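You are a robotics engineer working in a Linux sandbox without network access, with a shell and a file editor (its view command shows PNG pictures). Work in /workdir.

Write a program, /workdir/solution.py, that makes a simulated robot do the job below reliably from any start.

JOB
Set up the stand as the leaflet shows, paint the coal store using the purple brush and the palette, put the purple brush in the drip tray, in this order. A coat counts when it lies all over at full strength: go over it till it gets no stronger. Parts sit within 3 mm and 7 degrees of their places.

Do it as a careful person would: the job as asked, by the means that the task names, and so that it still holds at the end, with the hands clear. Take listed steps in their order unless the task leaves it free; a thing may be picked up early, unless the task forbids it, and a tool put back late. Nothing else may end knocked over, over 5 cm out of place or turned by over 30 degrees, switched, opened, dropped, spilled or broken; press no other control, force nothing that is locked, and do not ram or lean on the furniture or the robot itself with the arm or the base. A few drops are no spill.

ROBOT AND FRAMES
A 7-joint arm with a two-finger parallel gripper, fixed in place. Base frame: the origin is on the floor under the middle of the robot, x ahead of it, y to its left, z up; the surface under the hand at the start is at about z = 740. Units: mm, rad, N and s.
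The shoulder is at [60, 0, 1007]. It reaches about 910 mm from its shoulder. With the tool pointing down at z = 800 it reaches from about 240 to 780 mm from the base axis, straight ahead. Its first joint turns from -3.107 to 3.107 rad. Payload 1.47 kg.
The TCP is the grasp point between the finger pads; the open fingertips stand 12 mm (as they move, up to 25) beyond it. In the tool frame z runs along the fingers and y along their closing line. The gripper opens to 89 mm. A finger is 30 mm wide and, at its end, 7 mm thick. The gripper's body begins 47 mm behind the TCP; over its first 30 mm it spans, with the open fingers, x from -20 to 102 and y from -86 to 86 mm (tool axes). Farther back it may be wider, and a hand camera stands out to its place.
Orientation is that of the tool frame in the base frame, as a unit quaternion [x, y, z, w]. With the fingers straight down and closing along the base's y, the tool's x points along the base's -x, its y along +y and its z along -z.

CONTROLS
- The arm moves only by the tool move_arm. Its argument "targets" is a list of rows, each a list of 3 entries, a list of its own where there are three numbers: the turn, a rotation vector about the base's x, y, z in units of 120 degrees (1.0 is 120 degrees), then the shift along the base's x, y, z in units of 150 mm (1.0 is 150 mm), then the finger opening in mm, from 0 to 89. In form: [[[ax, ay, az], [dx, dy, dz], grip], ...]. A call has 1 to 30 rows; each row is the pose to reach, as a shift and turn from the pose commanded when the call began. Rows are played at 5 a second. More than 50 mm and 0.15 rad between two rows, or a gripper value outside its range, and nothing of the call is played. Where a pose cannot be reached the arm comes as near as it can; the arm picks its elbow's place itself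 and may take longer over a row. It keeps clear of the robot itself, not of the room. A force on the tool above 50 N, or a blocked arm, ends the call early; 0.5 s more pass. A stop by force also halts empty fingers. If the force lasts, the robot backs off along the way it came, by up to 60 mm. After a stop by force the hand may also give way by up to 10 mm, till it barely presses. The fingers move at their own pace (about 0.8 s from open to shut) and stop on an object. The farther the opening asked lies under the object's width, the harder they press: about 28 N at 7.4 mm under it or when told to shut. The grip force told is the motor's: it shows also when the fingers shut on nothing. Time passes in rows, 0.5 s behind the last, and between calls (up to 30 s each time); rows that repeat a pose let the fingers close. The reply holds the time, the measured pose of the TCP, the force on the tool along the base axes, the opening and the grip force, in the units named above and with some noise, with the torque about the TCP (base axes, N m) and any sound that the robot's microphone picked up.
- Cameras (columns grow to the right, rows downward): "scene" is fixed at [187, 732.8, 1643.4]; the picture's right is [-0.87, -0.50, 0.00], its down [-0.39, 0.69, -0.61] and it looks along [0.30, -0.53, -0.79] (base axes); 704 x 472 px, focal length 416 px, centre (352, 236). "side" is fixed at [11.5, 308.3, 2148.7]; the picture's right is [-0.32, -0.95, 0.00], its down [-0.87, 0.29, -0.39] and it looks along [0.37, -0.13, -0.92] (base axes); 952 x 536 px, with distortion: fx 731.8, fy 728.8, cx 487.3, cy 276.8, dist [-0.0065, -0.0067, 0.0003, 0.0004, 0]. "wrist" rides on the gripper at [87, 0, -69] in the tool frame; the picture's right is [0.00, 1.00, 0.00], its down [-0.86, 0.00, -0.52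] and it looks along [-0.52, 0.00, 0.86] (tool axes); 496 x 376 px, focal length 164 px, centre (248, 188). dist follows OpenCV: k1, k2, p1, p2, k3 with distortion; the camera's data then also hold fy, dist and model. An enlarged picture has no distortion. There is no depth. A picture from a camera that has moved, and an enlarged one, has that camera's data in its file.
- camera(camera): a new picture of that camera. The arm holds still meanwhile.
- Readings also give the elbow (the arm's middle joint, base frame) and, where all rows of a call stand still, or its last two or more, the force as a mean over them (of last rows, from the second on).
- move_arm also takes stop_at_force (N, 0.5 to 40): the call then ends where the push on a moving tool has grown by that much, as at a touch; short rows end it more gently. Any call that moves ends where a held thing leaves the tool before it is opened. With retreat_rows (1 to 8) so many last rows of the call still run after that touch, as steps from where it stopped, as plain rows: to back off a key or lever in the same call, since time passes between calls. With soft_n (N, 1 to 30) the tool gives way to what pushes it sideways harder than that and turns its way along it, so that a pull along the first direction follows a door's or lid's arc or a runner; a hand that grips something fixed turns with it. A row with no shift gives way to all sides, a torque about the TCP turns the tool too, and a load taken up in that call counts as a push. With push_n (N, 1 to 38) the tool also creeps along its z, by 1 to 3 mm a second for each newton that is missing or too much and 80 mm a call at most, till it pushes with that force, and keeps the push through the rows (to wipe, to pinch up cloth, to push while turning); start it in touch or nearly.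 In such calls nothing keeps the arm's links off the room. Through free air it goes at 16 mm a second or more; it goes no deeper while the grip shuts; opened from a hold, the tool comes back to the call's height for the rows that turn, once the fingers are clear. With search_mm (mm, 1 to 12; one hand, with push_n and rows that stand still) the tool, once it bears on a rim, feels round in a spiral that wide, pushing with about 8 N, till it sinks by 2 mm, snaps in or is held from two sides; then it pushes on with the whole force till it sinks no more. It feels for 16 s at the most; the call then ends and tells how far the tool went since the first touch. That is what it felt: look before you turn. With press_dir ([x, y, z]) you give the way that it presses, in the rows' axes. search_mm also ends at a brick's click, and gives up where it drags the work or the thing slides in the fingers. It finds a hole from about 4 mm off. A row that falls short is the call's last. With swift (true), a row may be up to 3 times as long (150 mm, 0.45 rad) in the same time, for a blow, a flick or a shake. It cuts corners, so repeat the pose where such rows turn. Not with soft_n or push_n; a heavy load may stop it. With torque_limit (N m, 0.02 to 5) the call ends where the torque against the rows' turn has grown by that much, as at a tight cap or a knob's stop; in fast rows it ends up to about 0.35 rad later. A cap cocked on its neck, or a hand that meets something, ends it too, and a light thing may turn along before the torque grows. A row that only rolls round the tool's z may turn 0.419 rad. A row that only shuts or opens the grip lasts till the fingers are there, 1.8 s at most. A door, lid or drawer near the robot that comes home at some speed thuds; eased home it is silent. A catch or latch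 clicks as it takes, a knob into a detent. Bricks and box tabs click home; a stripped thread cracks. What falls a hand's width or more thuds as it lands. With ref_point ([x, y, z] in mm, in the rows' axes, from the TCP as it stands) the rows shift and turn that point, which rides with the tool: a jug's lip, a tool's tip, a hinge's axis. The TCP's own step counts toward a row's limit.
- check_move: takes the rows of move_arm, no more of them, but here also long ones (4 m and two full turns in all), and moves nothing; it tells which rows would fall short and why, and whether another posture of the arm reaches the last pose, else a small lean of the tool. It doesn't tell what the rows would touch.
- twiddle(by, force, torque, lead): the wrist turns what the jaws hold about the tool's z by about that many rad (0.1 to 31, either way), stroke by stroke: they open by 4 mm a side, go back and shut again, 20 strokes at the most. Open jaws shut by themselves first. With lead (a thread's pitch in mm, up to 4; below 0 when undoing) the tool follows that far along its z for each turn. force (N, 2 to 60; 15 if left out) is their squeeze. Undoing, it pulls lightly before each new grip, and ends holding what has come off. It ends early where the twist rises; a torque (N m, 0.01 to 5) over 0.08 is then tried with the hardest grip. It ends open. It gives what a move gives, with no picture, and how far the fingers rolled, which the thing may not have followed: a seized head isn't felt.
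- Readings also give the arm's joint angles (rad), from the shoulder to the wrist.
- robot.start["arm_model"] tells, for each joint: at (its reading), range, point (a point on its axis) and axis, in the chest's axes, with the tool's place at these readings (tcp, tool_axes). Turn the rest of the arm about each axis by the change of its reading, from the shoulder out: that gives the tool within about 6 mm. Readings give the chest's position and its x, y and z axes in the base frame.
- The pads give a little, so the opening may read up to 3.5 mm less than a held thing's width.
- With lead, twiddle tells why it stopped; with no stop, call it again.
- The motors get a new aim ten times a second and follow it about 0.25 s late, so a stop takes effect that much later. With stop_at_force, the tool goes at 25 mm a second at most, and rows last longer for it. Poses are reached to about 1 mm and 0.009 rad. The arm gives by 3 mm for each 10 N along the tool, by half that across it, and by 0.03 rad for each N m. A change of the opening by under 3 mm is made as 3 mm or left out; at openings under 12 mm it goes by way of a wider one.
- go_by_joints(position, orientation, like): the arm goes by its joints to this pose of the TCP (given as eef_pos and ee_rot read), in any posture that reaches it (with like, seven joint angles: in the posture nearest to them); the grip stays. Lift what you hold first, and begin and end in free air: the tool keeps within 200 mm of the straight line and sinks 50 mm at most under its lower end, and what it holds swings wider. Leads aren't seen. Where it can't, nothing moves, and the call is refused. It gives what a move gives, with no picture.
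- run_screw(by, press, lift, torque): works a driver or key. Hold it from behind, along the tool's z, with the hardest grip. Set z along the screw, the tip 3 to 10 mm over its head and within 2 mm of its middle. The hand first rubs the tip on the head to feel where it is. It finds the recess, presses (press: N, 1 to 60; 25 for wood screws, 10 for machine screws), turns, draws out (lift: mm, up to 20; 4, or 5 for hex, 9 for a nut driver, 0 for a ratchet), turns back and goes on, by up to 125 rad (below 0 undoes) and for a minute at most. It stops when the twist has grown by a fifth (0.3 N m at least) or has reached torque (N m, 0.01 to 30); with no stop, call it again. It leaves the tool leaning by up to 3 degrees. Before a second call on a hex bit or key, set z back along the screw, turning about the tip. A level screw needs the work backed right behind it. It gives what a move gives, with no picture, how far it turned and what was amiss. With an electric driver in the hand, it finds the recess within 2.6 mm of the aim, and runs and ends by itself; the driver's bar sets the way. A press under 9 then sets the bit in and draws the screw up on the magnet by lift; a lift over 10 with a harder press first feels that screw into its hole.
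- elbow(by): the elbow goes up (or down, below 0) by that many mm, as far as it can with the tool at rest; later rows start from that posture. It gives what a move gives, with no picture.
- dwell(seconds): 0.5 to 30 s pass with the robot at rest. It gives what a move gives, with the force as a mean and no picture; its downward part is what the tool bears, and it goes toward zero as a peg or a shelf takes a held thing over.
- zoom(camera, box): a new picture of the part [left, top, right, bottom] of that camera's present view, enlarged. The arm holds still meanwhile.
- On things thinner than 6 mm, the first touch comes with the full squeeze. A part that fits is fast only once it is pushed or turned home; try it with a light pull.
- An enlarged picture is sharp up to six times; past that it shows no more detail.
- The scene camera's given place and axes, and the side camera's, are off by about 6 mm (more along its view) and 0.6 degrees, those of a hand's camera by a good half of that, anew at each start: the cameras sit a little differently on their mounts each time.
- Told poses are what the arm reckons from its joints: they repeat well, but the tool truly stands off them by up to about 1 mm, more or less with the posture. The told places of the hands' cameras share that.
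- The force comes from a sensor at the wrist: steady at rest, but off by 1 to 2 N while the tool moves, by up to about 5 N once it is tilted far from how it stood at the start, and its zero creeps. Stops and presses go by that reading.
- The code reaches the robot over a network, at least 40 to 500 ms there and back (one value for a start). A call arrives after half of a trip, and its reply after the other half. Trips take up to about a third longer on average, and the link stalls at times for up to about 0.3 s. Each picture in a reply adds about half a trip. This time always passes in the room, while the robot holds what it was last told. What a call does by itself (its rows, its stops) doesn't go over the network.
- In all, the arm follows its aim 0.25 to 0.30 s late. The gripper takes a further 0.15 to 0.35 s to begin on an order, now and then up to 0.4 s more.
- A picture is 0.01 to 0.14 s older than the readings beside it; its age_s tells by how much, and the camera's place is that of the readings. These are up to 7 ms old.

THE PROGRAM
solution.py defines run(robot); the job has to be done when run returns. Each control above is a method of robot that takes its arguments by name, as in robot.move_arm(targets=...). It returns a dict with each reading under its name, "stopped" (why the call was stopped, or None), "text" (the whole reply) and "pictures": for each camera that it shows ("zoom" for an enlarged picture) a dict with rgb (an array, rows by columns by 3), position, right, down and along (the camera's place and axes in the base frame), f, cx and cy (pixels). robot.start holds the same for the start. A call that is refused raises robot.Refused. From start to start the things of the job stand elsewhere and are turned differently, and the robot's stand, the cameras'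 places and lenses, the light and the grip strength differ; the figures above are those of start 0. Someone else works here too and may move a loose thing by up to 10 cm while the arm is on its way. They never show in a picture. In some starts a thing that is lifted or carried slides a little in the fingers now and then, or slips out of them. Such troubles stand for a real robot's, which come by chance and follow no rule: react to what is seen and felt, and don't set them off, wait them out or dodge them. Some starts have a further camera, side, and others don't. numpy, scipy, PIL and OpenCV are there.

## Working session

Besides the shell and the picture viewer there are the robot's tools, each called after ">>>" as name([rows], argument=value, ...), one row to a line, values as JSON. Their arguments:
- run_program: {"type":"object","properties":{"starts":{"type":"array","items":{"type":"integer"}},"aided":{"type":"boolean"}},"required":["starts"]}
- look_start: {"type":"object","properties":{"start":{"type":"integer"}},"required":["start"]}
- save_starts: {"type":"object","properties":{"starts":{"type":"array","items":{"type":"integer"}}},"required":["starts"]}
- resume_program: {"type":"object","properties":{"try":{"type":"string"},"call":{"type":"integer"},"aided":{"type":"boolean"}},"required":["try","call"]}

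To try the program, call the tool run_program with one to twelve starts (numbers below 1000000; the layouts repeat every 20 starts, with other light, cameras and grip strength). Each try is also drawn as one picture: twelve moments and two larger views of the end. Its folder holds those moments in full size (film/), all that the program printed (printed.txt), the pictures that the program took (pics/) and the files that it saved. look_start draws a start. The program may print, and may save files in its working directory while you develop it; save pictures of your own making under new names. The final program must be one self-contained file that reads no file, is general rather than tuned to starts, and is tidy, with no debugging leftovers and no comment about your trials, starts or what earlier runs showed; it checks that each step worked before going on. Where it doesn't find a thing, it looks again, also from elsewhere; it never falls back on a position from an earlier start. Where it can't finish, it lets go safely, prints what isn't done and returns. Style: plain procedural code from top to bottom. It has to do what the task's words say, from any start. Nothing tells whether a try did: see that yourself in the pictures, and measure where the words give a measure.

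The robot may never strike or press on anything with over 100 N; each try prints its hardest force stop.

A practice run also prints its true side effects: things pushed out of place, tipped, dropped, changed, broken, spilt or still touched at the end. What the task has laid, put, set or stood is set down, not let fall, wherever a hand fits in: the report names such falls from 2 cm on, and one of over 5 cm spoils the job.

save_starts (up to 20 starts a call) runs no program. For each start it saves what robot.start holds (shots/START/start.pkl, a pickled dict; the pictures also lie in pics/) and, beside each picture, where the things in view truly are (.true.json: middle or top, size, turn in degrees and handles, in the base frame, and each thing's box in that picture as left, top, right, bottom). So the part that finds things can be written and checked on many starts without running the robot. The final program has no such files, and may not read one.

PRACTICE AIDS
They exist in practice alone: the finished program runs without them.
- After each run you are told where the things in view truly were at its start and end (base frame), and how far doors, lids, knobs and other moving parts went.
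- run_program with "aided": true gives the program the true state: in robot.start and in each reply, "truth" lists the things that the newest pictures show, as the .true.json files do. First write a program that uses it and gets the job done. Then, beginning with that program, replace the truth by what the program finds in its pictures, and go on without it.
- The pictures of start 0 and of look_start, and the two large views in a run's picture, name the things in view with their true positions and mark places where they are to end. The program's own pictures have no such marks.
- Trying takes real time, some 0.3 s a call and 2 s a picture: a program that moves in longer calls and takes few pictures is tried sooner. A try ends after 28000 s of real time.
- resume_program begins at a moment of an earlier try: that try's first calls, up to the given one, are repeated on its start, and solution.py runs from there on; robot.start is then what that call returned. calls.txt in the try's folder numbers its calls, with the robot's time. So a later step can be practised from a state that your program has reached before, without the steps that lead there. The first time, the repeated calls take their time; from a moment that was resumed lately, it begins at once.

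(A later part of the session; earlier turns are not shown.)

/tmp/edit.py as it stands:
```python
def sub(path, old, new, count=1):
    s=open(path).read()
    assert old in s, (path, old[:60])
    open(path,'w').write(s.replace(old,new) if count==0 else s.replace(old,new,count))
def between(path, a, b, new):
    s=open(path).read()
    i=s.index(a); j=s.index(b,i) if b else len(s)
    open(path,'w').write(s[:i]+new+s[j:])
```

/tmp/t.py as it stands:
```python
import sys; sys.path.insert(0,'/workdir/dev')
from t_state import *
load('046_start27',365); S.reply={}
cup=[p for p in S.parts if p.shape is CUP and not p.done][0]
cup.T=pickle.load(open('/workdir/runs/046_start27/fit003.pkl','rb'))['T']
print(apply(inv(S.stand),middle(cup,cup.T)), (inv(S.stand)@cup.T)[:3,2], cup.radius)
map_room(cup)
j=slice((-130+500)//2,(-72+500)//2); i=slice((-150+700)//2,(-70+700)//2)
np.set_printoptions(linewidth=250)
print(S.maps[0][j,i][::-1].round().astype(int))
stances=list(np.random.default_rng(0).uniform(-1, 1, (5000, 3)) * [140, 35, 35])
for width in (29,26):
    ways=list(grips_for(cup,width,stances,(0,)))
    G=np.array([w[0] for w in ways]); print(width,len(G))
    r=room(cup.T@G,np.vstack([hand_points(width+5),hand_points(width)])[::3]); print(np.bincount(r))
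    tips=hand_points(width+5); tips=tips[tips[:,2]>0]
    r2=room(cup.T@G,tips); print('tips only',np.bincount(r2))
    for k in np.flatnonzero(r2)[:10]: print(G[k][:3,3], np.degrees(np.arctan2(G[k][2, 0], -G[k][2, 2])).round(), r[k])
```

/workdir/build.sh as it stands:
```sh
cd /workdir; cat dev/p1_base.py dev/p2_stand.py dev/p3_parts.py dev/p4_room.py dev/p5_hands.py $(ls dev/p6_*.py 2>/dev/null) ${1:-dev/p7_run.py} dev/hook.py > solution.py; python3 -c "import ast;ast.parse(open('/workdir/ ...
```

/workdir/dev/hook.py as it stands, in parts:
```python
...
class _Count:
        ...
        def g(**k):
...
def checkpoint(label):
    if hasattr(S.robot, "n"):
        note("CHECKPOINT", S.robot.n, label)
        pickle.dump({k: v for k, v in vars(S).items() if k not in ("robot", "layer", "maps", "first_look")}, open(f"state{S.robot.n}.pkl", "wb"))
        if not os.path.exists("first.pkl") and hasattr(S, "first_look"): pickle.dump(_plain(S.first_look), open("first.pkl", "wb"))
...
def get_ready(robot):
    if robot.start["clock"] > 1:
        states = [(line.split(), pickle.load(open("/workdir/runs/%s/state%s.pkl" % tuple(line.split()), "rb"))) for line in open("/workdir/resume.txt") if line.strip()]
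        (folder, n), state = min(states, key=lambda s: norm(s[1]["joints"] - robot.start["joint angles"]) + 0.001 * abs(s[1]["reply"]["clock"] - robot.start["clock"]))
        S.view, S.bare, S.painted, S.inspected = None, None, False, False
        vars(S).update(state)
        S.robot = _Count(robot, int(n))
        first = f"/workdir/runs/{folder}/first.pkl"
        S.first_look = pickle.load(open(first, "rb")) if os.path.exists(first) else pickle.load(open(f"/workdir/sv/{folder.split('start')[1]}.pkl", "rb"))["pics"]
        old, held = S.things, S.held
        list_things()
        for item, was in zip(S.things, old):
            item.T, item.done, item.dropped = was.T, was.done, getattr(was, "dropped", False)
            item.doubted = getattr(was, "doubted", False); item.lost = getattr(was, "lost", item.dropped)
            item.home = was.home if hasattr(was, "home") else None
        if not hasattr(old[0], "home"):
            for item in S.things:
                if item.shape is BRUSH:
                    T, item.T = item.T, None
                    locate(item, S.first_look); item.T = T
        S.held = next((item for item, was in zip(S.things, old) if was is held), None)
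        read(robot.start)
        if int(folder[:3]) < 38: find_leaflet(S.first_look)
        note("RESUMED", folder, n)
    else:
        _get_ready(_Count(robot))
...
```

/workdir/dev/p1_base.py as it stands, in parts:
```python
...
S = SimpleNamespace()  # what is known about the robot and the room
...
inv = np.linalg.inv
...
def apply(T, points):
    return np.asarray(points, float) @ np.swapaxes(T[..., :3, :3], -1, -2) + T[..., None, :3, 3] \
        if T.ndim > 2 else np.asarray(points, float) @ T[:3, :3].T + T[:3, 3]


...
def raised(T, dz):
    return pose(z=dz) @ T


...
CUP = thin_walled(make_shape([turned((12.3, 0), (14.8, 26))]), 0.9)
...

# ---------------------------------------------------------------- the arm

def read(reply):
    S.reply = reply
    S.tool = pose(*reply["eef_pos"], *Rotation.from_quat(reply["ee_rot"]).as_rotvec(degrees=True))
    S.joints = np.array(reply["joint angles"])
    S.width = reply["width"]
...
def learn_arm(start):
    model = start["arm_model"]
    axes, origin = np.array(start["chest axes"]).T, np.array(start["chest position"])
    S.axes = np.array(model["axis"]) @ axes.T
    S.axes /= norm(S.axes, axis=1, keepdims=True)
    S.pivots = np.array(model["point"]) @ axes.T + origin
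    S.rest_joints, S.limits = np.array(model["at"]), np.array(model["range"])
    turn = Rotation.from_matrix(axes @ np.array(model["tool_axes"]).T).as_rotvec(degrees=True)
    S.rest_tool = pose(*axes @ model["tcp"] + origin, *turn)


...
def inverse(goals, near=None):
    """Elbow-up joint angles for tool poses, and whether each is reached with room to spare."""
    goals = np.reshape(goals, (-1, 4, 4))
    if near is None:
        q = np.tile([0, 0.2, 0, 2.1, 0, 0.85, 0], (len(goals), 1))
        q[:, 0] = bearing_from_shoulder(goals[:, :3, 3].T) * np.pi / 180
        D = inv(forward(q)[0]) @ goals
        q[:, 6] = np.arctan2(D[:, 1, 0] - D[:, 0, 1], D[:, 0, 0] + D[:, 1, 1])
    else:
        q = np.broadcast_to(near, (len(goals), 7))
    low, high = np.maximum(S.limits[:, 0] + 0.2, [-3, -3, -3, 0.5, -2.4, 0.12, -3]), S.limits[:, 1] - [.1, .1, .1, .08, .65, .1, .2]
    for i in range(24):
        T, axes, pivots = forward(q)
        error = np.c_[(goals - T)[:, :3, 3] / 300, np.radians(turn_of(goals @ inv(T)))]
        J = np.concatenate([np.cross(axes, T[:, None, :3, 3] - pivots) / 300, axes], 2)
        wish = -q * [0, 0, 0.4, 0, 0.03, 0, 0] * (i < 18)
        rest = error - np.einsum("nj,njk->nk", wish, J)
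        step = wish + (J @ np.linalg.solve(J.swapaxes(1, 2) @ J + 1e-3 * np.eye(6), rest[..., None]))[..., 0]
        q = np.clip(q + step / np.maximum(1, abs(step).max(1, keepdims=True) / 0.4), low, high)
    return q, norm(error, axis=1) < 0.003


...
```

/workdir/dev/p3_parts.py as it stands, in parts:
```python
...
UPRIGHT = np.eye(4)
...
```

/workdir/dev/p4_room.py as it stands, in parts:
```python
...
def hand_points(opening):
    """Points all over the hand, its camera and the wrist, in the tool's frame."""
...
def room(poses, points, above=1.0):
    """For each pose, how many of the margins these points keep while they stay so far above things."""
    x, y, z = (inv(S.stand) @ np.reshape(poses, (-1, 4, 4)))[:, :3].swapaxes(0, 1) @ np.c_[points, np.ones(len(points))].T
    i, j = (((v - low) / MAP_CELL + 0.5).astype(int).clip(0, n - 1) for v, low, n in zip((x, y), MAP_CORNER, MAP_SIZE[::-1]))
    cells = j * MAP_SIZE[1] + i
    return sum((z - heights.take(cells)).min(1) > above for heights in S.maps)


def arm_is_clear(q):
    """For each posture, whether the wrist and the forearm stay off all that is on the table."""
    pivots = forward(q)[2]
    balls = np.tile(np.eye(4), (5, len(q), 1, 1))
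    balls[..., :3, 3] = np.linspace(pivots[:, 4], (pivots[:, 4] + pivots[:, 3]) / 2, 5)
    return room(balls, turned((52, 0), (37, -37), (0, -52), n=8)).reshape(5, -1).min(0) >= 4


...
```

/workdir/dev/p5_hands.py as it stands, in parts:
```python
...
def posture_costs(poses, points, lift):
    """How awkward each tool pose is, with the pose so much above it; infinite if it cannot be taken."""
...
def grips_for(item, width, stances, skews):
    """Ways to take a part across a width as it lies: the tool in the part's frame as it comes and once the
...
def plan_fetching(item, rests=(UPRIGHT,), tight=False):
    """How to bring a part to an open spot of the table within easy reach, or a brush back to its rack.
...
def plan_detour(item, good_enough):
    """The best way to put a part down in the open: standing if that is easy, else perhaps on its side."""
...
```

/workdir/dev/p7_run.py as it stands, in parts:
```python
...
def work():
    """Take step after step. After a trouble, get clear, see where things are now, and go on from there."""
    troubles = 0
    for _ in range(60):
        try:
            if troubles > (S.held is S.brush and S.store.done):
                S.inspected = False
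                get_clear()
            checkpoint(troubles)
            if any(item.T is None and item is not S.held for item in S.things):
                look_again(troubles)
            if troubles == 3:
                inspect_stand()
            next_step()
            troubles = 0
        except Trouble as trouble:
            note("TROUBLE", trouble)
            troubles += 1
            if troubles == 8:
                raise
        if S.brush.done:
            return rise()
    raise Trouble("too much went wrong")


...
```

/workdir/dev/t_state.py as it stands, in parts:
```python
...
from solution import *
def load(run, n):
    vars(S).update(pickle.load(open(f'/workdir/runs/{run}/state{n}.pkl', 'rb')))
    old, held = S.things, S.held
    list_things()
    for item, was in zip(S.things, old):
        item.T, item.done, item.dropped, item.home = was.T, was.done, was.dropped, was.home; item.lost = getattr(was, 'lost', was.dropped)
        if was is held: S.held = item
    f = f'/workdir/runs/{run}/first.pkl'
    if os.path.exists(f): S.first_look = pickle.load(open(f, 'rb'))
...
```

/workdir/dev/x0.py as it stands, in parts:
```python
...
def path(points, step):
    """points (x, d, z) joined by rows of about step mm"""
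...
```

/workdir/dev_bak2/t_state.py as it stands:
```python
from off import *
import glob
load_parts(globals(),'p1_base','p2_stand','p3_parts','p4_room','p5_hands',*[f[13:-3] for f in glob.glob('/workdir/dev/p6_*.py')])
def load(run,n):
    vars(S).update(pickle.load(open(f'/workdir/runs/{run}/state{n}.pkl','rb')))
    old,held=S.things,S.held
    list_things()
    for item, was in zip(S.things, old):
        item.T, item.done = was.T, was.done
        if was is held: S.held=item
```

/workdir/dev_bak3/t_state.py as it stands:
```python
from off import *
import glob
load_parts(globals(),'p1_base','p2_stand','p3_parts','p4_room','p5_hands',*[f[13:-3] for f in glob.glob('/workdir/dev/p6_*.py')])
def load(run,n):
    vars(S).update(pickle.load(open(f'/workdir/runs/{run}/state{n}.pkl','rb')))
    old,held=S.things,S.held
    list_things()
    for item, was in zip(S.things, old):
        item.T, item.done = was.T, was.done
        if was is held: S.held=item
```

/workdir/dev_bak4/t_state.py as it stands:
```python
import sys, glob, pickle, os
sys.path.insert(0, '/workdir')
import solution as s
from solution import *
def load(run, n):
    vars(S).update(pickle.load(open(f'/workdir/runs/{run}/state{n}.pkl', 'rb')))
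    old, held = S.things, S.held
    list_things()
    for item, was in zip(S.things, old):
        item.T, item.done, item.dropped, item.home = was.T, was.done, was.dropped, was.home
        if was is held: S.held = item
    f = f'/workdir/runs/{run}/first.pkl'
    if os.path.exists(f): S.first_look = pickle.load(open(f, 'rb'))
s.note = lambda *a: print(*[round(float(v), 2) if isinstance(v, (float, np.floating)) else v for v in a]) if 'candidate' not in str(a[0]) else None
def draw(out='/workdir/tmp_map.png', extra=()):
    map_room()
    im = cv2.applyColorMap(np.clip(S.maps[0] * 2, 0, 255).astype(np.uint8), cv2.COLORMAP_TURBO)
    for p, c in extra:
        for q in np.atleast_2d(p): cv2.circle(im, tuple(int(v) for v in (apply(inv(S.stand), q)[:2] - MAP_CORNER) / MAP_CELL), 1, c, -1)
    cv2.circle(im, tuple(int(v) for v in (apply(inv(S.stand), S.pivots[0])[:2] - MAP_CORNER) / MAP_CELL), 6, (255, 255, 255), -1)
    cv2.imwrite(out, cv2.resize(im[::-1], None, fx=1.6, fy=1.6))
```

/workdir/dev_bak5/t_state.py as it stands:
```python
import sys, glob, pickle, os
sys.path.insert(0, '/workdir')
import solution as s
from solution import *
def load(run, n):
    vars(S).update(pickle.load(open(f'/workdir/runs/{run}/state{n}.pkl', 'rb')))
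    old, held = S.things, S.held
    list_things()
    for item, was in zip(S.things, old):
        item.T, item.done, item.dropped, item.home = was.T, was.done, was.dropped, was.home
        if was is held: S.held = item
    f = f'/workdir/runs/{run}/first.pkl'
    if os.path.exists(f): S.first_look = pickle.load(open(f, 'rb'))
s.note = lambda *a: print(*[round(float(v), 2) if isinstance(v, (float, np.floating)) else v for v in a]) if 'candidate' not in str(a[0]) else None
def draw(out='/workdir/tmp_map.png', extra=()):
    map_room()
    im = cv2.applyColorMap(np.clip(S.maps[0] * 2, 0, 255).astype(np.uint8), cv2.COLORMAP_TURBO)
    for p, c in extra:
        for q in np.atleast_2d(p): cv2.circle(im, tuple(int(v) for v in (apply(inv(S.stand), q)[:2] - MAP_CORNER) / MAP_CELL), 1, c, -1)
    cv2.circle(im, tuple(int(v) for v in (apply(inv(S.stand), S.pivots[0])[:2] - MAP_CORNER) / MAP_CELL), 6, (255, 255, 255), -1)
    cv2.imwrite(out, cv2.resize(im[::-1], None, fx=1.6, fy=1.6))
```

```bash
cd /workdir && cat >> /tmp/t.py <<'E'
np.set_printoptions(threshold=99999)
print(S.maps[0][j,i][::-1].round().astype(int))
width=29
ways=list(grips_for(cup,width,stances,(0,)))
G=np.array([w[0] for w in ways]); pts=np.vstack([hand_points(width+5),hand_points(width)])
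r=room(cup.T@G,pts); k=np.flatnonzero(r)
print(r[k], posture_costs(cup.T@G[k],pts,60), [round(np.degrees(np.arctan2(g[2, 0], -g[2, 2]))) for g in G[k]])
print(plan_fetching(cup,[UPRIGHT],True).cost)
E
python3 /tmp/t.py | tail -33
```

```text
[4216]
tips only [4216]
[[22 22 22 22 22 22 22 22 22 22 22 22 22 22 22 22 22 22 22 22 22 22 22 22 22 22 22 22 22 22 22 22 22 22 22 22 22 22 22 22]
 [22 22 22 22 22 22 22 22 22 22 22 22 22 22 22 22 22 22 22 22 22 22 22 22 22 22 22 22 22 22 22 22 22 22 22 22 22 22 22 22]
 [22 22 22 22 22 22 22 22 22 22 22 22 22 22 22 22 22 22 22 22 22 22 22 22 22 22 22 22 22 22 22 22 22 22 22 22 22 22 22 22]
 [ 0  0  0  0  0  0  0  0  0  0  0  0  0  0  0  0  0  0  0  0  0  0  0  0  0  0  0  0  0  0  0  0  0  0  0  0  0  0  0  0]
 [ 0  0  0  0  0  0  0  0  0  0  0  0  0  0  0  0  0  0  0  0  0  0  0  0  0  0  0  0  0  0  0  0  0  0  0  0  0  0  0  0]
 [ 0  0  0  0  0  0  0  0  0  0  0  0  0  0  0  0  0  0  0  0  0  0  0  0  0  0  0  0  0  0  0  0  0  0  0  0  0  0  0  0]
 [ 0  0  0  0  0  0  0  0  0  0  0  0  0  0  0  0  0  0  0  0  0  0  0  0  0  0  0  0  0  0  0  0  0  0  0  0  0  0  0  0]
 [ 0  0  0  0  0  0  0  0  0  0  0  0  0  0  0  0  0  0  0  0  0  0  0  0  0  0  0  0  0  0  0  0  0  0  0  0  0  0  0  0]
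 [ 0  0  0  0  0  0  0  0  0  0  0  0  0  0  0  0  0  0  0  0  0  0  0  0  0  0  0  0  0  0  0  0  0  0  0  0  0  0  0  0]
 [ 0  0  0  0  0  0  0  0  0  0  0  0  0  0  0  0  0  0  0  0  0  0  0  0  0  0  0  0  0  0  0  0  0  0  0  0  0  0  0  0]
 [ 0  0  0  0  0  0  0  0  0  0  0  0  0  0  0  0  0  0  0  0  0  0  0  0  0  0  0  0  0  0  0  0  0  0  0  0  0  0  0  0]
 [ 0  0  0  0  0  0  0  0  0  0  0  0  0  0  0  0  0  0  0  0  0  0  0  0  0  0  0  0  0  0  0  0  0  0  0  0  0  0  0  0]
 [ 0  0  0  0  0  0  0  0  0  0  0  0  0  0  0  0  0  0  0  0  0  0  0  0  0  0  0  0  0  0  0  0  0  0  0  0  0  0  0  0]
 [ 0  0  0  0  0  0  0  0  0  0  0  0  0  0  0  0  0  0  0  0  0  0  0  0  0  0  0  0  0  0  0  0  0  0  0  0  0  0  0  0]
 [ 0  0  0  0  0  0  0  0  0  0  0  0  0  0  0  0  0  0  0  0  0  0  0  0  0  0  0  0  0  0  0  0  0  0  0  0  0  0  0  0]
 [ 0  0  0  0  0  0  0  0  0  0  0  0  0  0  0  0  0  0  0  0  0  0  0  0  0  0  0  0  0  0  0  0  0  0  0  0  0  0  0  0]
 [19 19 19 19  0  0  0  0  0  0  0  0  0  0  0  0  0  0  0  0  0  0  0  0  0  0  0  0  0  0  0  0  0 19 19 19 19 19  0  0]
 [19 19 19 19  0  0  0  0  0  0  0  0  0  0  0  0  0  0  0  0  0  0  0  0  0  0  0  0  0  0  0  0  0 19 19 19 19 19  0  0]
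 [19 19 19 19  0  0  0  0  0  0  0  0  0  0  0  0  0  0  0  0  0  0  0  0  0  0  0  0  0  0  0  0  0 19 19 19 19 19  0  0]
 [19 19 19 19 18 18 18 18 18 18 18 18 18 18 18 18 18 18 18 18 18 18 18 18 18 18 18 18 18 18 18 18 18 19 19 19 19 19 17 17]
 [20 20 20 20 20 20 20 20 20 20 20 20 20 20 20 20 20 20 20 21 20 20 20 20 20 20 20 20 20 20 20 20 20 20 20 20 20 20 20 20]
 [21 21 21 21 21 21 21 21 21 21 21 21 21 21 21 21 21 21 21 21 21 21 21 21 21 21 21 21 21 21 21 21 21 21 21 21 21 21 21 20]
 [21 21 21 21 21 21 21 21 21 21 21 21 21 21 21 21 21 21 21 21 21 21 21 21 21 21 21 21 21 21 21 20 20 20 20 20 20 20 20 20]
 [19 19 19 19 19 19 19 19 19 19 19 19 19 19 19 20 20 20 20 20 20 19 19 19 19 19 19 19 19 19 19 19 19 19 19 19 19 19 18 18]
 [19 19 19 19 16 16 16 16 16 16 16 16 16 16 16 16 16 16 16 16 16 16 16 16 16 16 16 16 16 15  0  0  0 19 19 19 19 19  0  0]
 [19 19 19 19  0  0  0  0  0  0  0  0  0  0  0  0  0  0  0  0  0  0  0  0  0  0  0  0  0  0  0  0  0 19 19 19 19 19  0  0]
 [19 19 19 19  0  0  0  0  0  0  0  0  0  0  0  0  0  0  0  0  0  0  0  0  0  0  0  0  0  0  0  0  0 19 19 19 19 19  0  0]
 [19 19 19 19  0  0  0  0  0  0  0  0  0  0  0  0  0  0  0  0  0  0  0  0  0  0  0  0  0  0  0  0  0 19 19 19 19 19  0  0]
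 [12 12 12 12  0  0  0  0  0  0  0  0  0  0  0  0  0  0  0  0  0  0  0  0  0  0  0  0  0  0  0  0  0 12 12 12 12 12  0  0]]
[1 2 1 1 1 1 1] [inf inf inf inf inf inf inf] [128, 121, 51, -55, -50, -31, -44]
inf
```

```bash
cd /workdir && cat >> /tmp/t.py <<'E'
P=cup.T@G[k]; q,ok=inverse(P)
for a,b,c,d,p in zip(q,ok,inverse(raised(P,60),q)[1],arm_is_clear(q),inv(S.stand)@P): print(a,b,c,d,p[:3,2],p[:3,0])
print(S.limits.T, apply(inv(S.stand),S.pivots[0]))
E
python3 /tmp/t.py | tail -10
```

```text
inf
[ 0.7   0.67  0.19  1.71  0.06  1.5  -2.85] False False True [-0.1  -0.67 -0.73] [-0.11 -0.73  0.68]
[ 0.72  0.58  0.18  1.83  0.06  1.36 -2.85] False False True [-0.09 -0.59 -0.8 ] [-0.12 -0.8   0.59]
[ 0.88  0.1   0.02  2.59 -2.26  0.19 -0.66] True False True [ 0.08  0.56 -0.83] [-0.12 -0.82 -0.56]
[ 0.84  0.13  0.01  2.56 -2.04  0.12  2.22] True False True [ 0.07  0.5  -0.87] [0.12 0.86 0.5 ]
[ 0.88  0.12  0.02  2.56 -2.28  0.2   2.51] True False True [ 0.08  0.56 -0.82] [0.12 0.81 0.57]
[ 1.05  0.08  0.06  2.79 -2.4   0.7   2.85] False False True [ 0.12  0.8  -0.59] [0.08 0.58 0.81]
[ 0.93  0.1   0.04  2.61 -2.4   0.33  2.72] False True True [ 0.09  0.64 -0.76] [0.11 0.75 0.65]
[[-3.05 -2.02 -3.05 -0.05 -3.05 -1.66 -3.05]
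 [ 3.05  2.06  3.05  3.16  3.05  3.11  3.05]] [ -43.03 -499.01  267.76]
```

```bash
cd /workdir && python3 - <<'E'
import sys; sys.path.insert(0,'dev')
from edit import *
sub('dev/p1_base.py','''    low, high = np.maximum(S.limits[:, 0] + 0.2, [-3, -3, -3, 0.5, -2.4, 0.12, -3]), S.limits[:, 1] - [.1, .1, .1, .08, .65, .1, .2]
''','''    low = np.maximum(S.limits[:, 0] + 0.2, [-3, -3, -3, 0.5, -2.4, S.least_bend, -3])
    high = S.limits[:, 1] - [0.1, 0.1, 0.1, 0.08, 0.65, 0.1, 0.2]
''')
sub('dev/p1_base.py','''    S.rest_joints, S.limits = np.array(model["at"]), np.array(model["range"])
''','''    S.rest_joints, S.limits, S.least_bend = np.array(model["at"]), np.array(model["range"]), WRIST_BENT
''')
sub('dev/p1_base.py','''# ---------------------------------------------------------------- the arm

''','''# ---------------------------------------------------------------- the arm

WRIST_BENT, WRIST_BENT_BACK = 0.12, -1.2  # the least bend of the wrist as a rule, and at need


''')
sub('dev/p7_run.py','''            checkpoint(troubles)
''','''            checkpoint(troubles)
            S.least_bend = WRIST_BENT if troubles < 2 else WRIST_BENT_BACK
''')
sub('dev/hook.py','''        S.view, S.bare, S.painted, S.inspected = None, None, False, False
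''','''        S.view, S.bare, S.painted, S.inspected, S.least_bend = None, None, False, False, WRIST_BENT
''')
sub('dev/t_state.py','''def load(run, n):
''','''def load(run, n):
    S.least_bend = WRIST_BENT
''')
E
sh build.sh; sed -i "s/^cup=\[/S.least_bend=-1.2\ncup=[/" /tmp/t.py; python3 /tmp/t.py | tail -13
```

```text
 [19 19 19 19  0  0  0  0  0  0  0  0  0  0  0  0  0  0  0  0  0  0  0  0  0  0  0  0  0  0  0  0  0 19 19 19 19 19  0  0]
 [12 12 12 12  0  0  0  0  0  0  0  0  0  0  0  0  0  0  0  0  0  0  0  0  0  0  0  0  0  0  0  0  0 12 12 12 12 12  0  0]]
[1 2 1 1 1 1 1] [  inf   inf 12.61 13.75 13.49   inf   inf] [128, 121, 51, -55, -50, -31, -44]
inf
[ 0.7   0.67  0.19  1.71  0.06  1.5  -2.85] False False True [-0.1  -0.67 -0.73] [-0.11 -0.73  0.68]
[ 0.72  0.58  0.18  1.83  0.06  1.36 -2.85] False False True [-0.09 -0.59 -0.8 ] [-0.12 -0.8   0.59]
[ 0.88  0.1   0.02  2.59 -2.26  0.19 -0.66] True True True [ 0.08  0.56 -0.83] [-0.12 -0.82 -0.56]
[ 0.84  0.13  0.01  2.56 -2.04  0.12  2.22] True True True [ 0.07  0.5  -0.87] [0.12 0.86 0.5 ]
[ 0.88  0.12  0.02  2.56 -2.28  0.2   2.51] True True True [ 0.08  0.56 -0.82] [0.12 0.81 0.57]
[ 1.03  0.08  0.08  2.79 -2.4   0.7   2.85] False False True [ 0.12  0.8  -0.59] [0.08 0.58 0.81]
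[ 0.92  0.1   0.04  2.61 -2.4   0.33  2.72] False True True [ 0.09  0.64 -0.76] [0.11 0.75 0.65]
[[-3.05 -2.02 -3.05 -0.05 -3.05 -1.66 -3.05]
 [ 3.05  2.06  3.05  3.16  3.05  3.11  3.05]] [ -43.03 -499.01  267.76]
```

```bash
cd /workdir && cat > /tmp/t2.py <<'E'
import sys; sys.path.insert(0,'/workdir/dev')
from t_state import *
load('046_start27',365); S.reply={}
cup=[p for p in S.parts if p.shape is CUP and not p.done][0]
for k in (2,3,4,5):
  cup.T=pickle.load(open(f'/workdir/runs/046_start27/fit00{k}.pkl','rb'))['T']
  for S.least_bend in (0.12,-1.2):
    print(k,S.least_bend,plan_detour(cup,False).cost)
E
python3 /tmp/t2.py
```

```text
2 0.12 inf
plan thimble cup 23.56 tilt -51.19 at [-27.29   0.    21.17] width 29 34 place [273.52 -88.78  12.48] -60.0
2 -1.2 29.558392899233326
3 0.12 inf
plan thimble cup 25.96 tilt 50.69 at [-29.63   0.    21.53] width 29 34 place [270.08 -91.68  12.48] -40.0
3 -1.2 31.963858098249087
4 0.12 inf
plan thimble cup 22.44 tilt -50.15 at [-29.08   0.    13.56] width 29 34 place [273.52 -88.78  12.48] -60.0
4 -1.2 28.435884672960068
5 0.12 inf
plan thimble cup 19.06 tilt -51.93 at [-27.17   0.    18.4 ] width 29 34 place [273.52 -88.78  12.48] -60.0
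5 -1.2 25.064089995165894
```

>>> resume_program(try="041_start27", call=300, aided=true)

```text
start 27: the program ran to its end; ended at 1487 s after 509 calls; force stops 0; side effects: none; picture: runs/047_start27/film.png
truly, at the start (base frame, mm): stubby brown paint pot middle [117.0, 367.0, 775.0], turned 33.0 degrees; stubby red paint pot middle [181.0, 390.0, 775.0], turned 132.0 degrees; stubby cream paint pot middle [263.0, 531.0, 775.0], turned 179.0 degrees; stubby grey paint pot middle [320.0, 489.0, 775.0], turned 29.0 degrees; thimble cup middle [532.0, 78.0, 753.0], turned -102.0 degrees; thimble cup middle [487.0, 21.0, 753.0], turned -27.0 degrees; brush washing beaker middle [106.0, 487.0, 764.0], turned 39.0 degrees; dabbing sponge middle [56.0, 454.0, 755.0], turned 172.0 degrees; wooden painting handle middle [552.0, 142.0, 768.0], turned 98.0 degrees; model cradle middle [676.0, 134.0, 747.0], turned 12.0 degrees; coal store middle [740.0, 309.0, 774.0], turned -41.0 degrees; palette middle [622.0, 53.0, 749.0], turned -63.0 degrees; red round brush middle [255.0, 286.0, 756.0], turned 46.0 degrees; red round brush middle [284.0, 315.0, 756.0], turned 46.0 degrees; purple brush middle [430.0, 170.0, 756.0], turned 46.0 degrees; drip tray top [385.0, 112.0, 744.0], turned -47.0 degrees
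truly, at the end (base frame, mm): stubby brown paint pot middle [415.0, 422.0, 783.0], turned 33.0 degrees; stubby red paint pot middle [457.0, 380.0, 783.0], turned 132.0 degrees; stubby cream paint pot middle [500.0, 337.0, 783.0], turned 177.0 degrees; stubby grey paint pot middle [542.0, 295.0, 783.0], turned 29.0 degrees; thimble cup middle [347.0, 405.0, 767.0], turned -101.0 degrees; thimble cup middle [315.0, 373.0, 767.0], turned -52.0 degrees; brush washing beaker middle [377.0, 345.0, 776.0], turned 9.0 degrees; dabbing sponge middle [383.0, 453.0, 769.0], turned 135.0 degrees; wooden painting handle middle [412.0, 292.0, 773.0], turned 132.0 degrees; model cradle middle [413.0, 292.0, 800.0], turned -48.0 degrees; coal store middle [413.0, 292.0, 837.0], turned -48.0 degrees; palette middle [465.0, 257.0, 765.0], turned -45.0 degrees; red round brush middle [541.0, 237.0, 819.0], turned 162.0 degrees; red round brush middle [502.0, 197.0, 819.0], turned 117.0 degrees; purple brush middle [387.0, 113.0, 749.0], turned -137.0 degrees; drip tray top [385.0, 112.0, 744.0], turned -47.0 degrees
```

```bash
cd /workdir && grep -E "TROUBLE|FELL|drag|GAVE" runs/047_start27/log.txt; grep -h " lag " runs/047_start27/log.txt | awk '{print $3}' | sort -n | tail -3;  grep -h " lag " runs/047_start27/log.txt | awk '{print $4}' | sort -n | tail -3; grep -A1 -m1 TROUBLE runs/045_start31/log.txt; printf "045_start30 215\n045_start31 345\n" > resume.txt
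```

```text
[572.2] drag thimble cup [-15.    -0.01   0.  ] 0.13
[583.0] TROUBLE the thimble cup had to be drawn clear
[660.7] drag thimble cup [-24.15   6.45   0.  ] 0.07
[672.8] TROUBLE the thimble cup had to be drawn clear
[773.2] TROUBLE the thimble cup slipped out of the fingers
1.56
1.71
1.88
0.56
0.61
0.66
[412.9] TROUBLE the palette slipped out of the fingers
[422.0] CHECKPOINT 239 1
```

>>> resume_program(try="045_start31", call=345, aided=true)

```text
start 31: the program ran to its end; ended at 1244 s after 343 calls; force stops 0; side effects: none; picture: runs/048_start31/film.png
truly, at the start (base frame, mm): stubby brown paint pot middle [377.0, 596.0, 775.0], turned 80.0 degrees; stubby red paint pot middle [665.0, 595.0, 775.0], turned 73.0 degrees; stubby cream paint pot middle [294.0, 599.0, 775.0], turned -132.0 degrees; stubby grey paint pot middle [561.0, 570.0, 775.0], turned -135.0 degrees; thimble cup middle [584.0, 56.0, 753.0], turned -5.0 degrees; thimble cup middle [356.0, 140.0, 753.0], turned -95.0 degrees; brush washing beaker middle [270.0, 471.0, 764.0], turned 135.0 degrees; dabbing sponge middle [485.0, 637.0, 755.0], turned 30.0 degrees; wooden painting handle middle [634.0, 295.0, 768.0], turned 16.0 degrees; model cradle middle [461.0, 70.0, 747.0], turned 137.0 degrees; coal store middle [615.0, 130.0, 774.0], turned 62.0 degrees; palette middle [459.0, 178.0, 749.0], turned 123.0 degrees; red round brush middle [332.0, 472.0, 756.0], turned 1.0 degrees; red round brush middle [374.0, 472.0, 756.0], turned 1.0 degrees; purple brush middle [374.0, 266.0, 756.0], turned 1.0 degrees; drip tray top [306.0, 276.0, 744.0], turned -96.0 degrees
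truly, at the end (base frame, mm): stubby brown paint pot middle [542.0, 455.0, 783.0], turned 65.0 degrees; stubby red paint pot middle [542.0, 395.0, 783.0], turned 72.0 degrees; stubby cream paint pot middle [542.0, 335.0, 783.0], turned -147.0 degrees; stubby grey paint pot middle [542.0, 275.0, 783.0], turned -105.0 degrees; thimble cup middle [482.0, 491.0, 767.0], turned -50.0 degrees; thimble cup middle [436.0, 491.0, 767.0], turned -110.0 degrees; brush washing beaker middle [459.0, 427.0, 776.0], turned 165.0 degrees; dabbing sponge middle [542.0, 499.0, 769.0], turned 91.0 degrees; wooden painting handle middle [448.0, 365.0, 773.0], turned -2.0 degrees; model cradle middle [448.0, 366.0, 800.0], turned -92.0 degrees; coal store middle [449.0, 366.0, 837.0], turned -92.0 degrees; palette middle [460.0, 303.0, 765.0], turned -90.0 degrees; red round brush middle [444.0, 235.0, 819.0], turned -19.0 degrees; red round brush middle [500.0, 235.0, 819.0], turned 146.0 degrees; purple brush middle [307.0, 277.0, 749.0], turned -9.0 degrees; drip tray top [308.0, 276.0, 744.0], turned -97.0 degrees
```

```bash
cd /workdir && grep -E "TROUBLE|FELL|drag|GAVE|paint on top|confirm palette|plan palette|coat" runs/048_start31/log.txt | cut -c1-170
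```

```text
[665.8]    paint on top 0.42
[665.8] confirm palette 0.92 [ 0.1  -0.18 15.96] [180.     0.49   0.  ]
[665.8] plan palette 3.73 tilt -0.0 at [ 0.    0.   30.31] width 52 66 place [ 62. -32.  16.] 0.0
[672.4]    paint on top 0.38
[672.4] confirm palette 0.92 [-0.46  0.11 -0.14] [ 0.   -0.    0.04]
[676.4]    paint on top 0.4
[676.4] confirm palette 0.96 [-0.17 -0.24  0.19] [ 0.    0.   -0.03]
[696.0]    paint on top 0.47
[908.8]    paint on top 0.54
[1084.5] coat 0.38 0.31 gain 0.45 
[1217.9] coat 0.35 0.3 gain -0.01 
```

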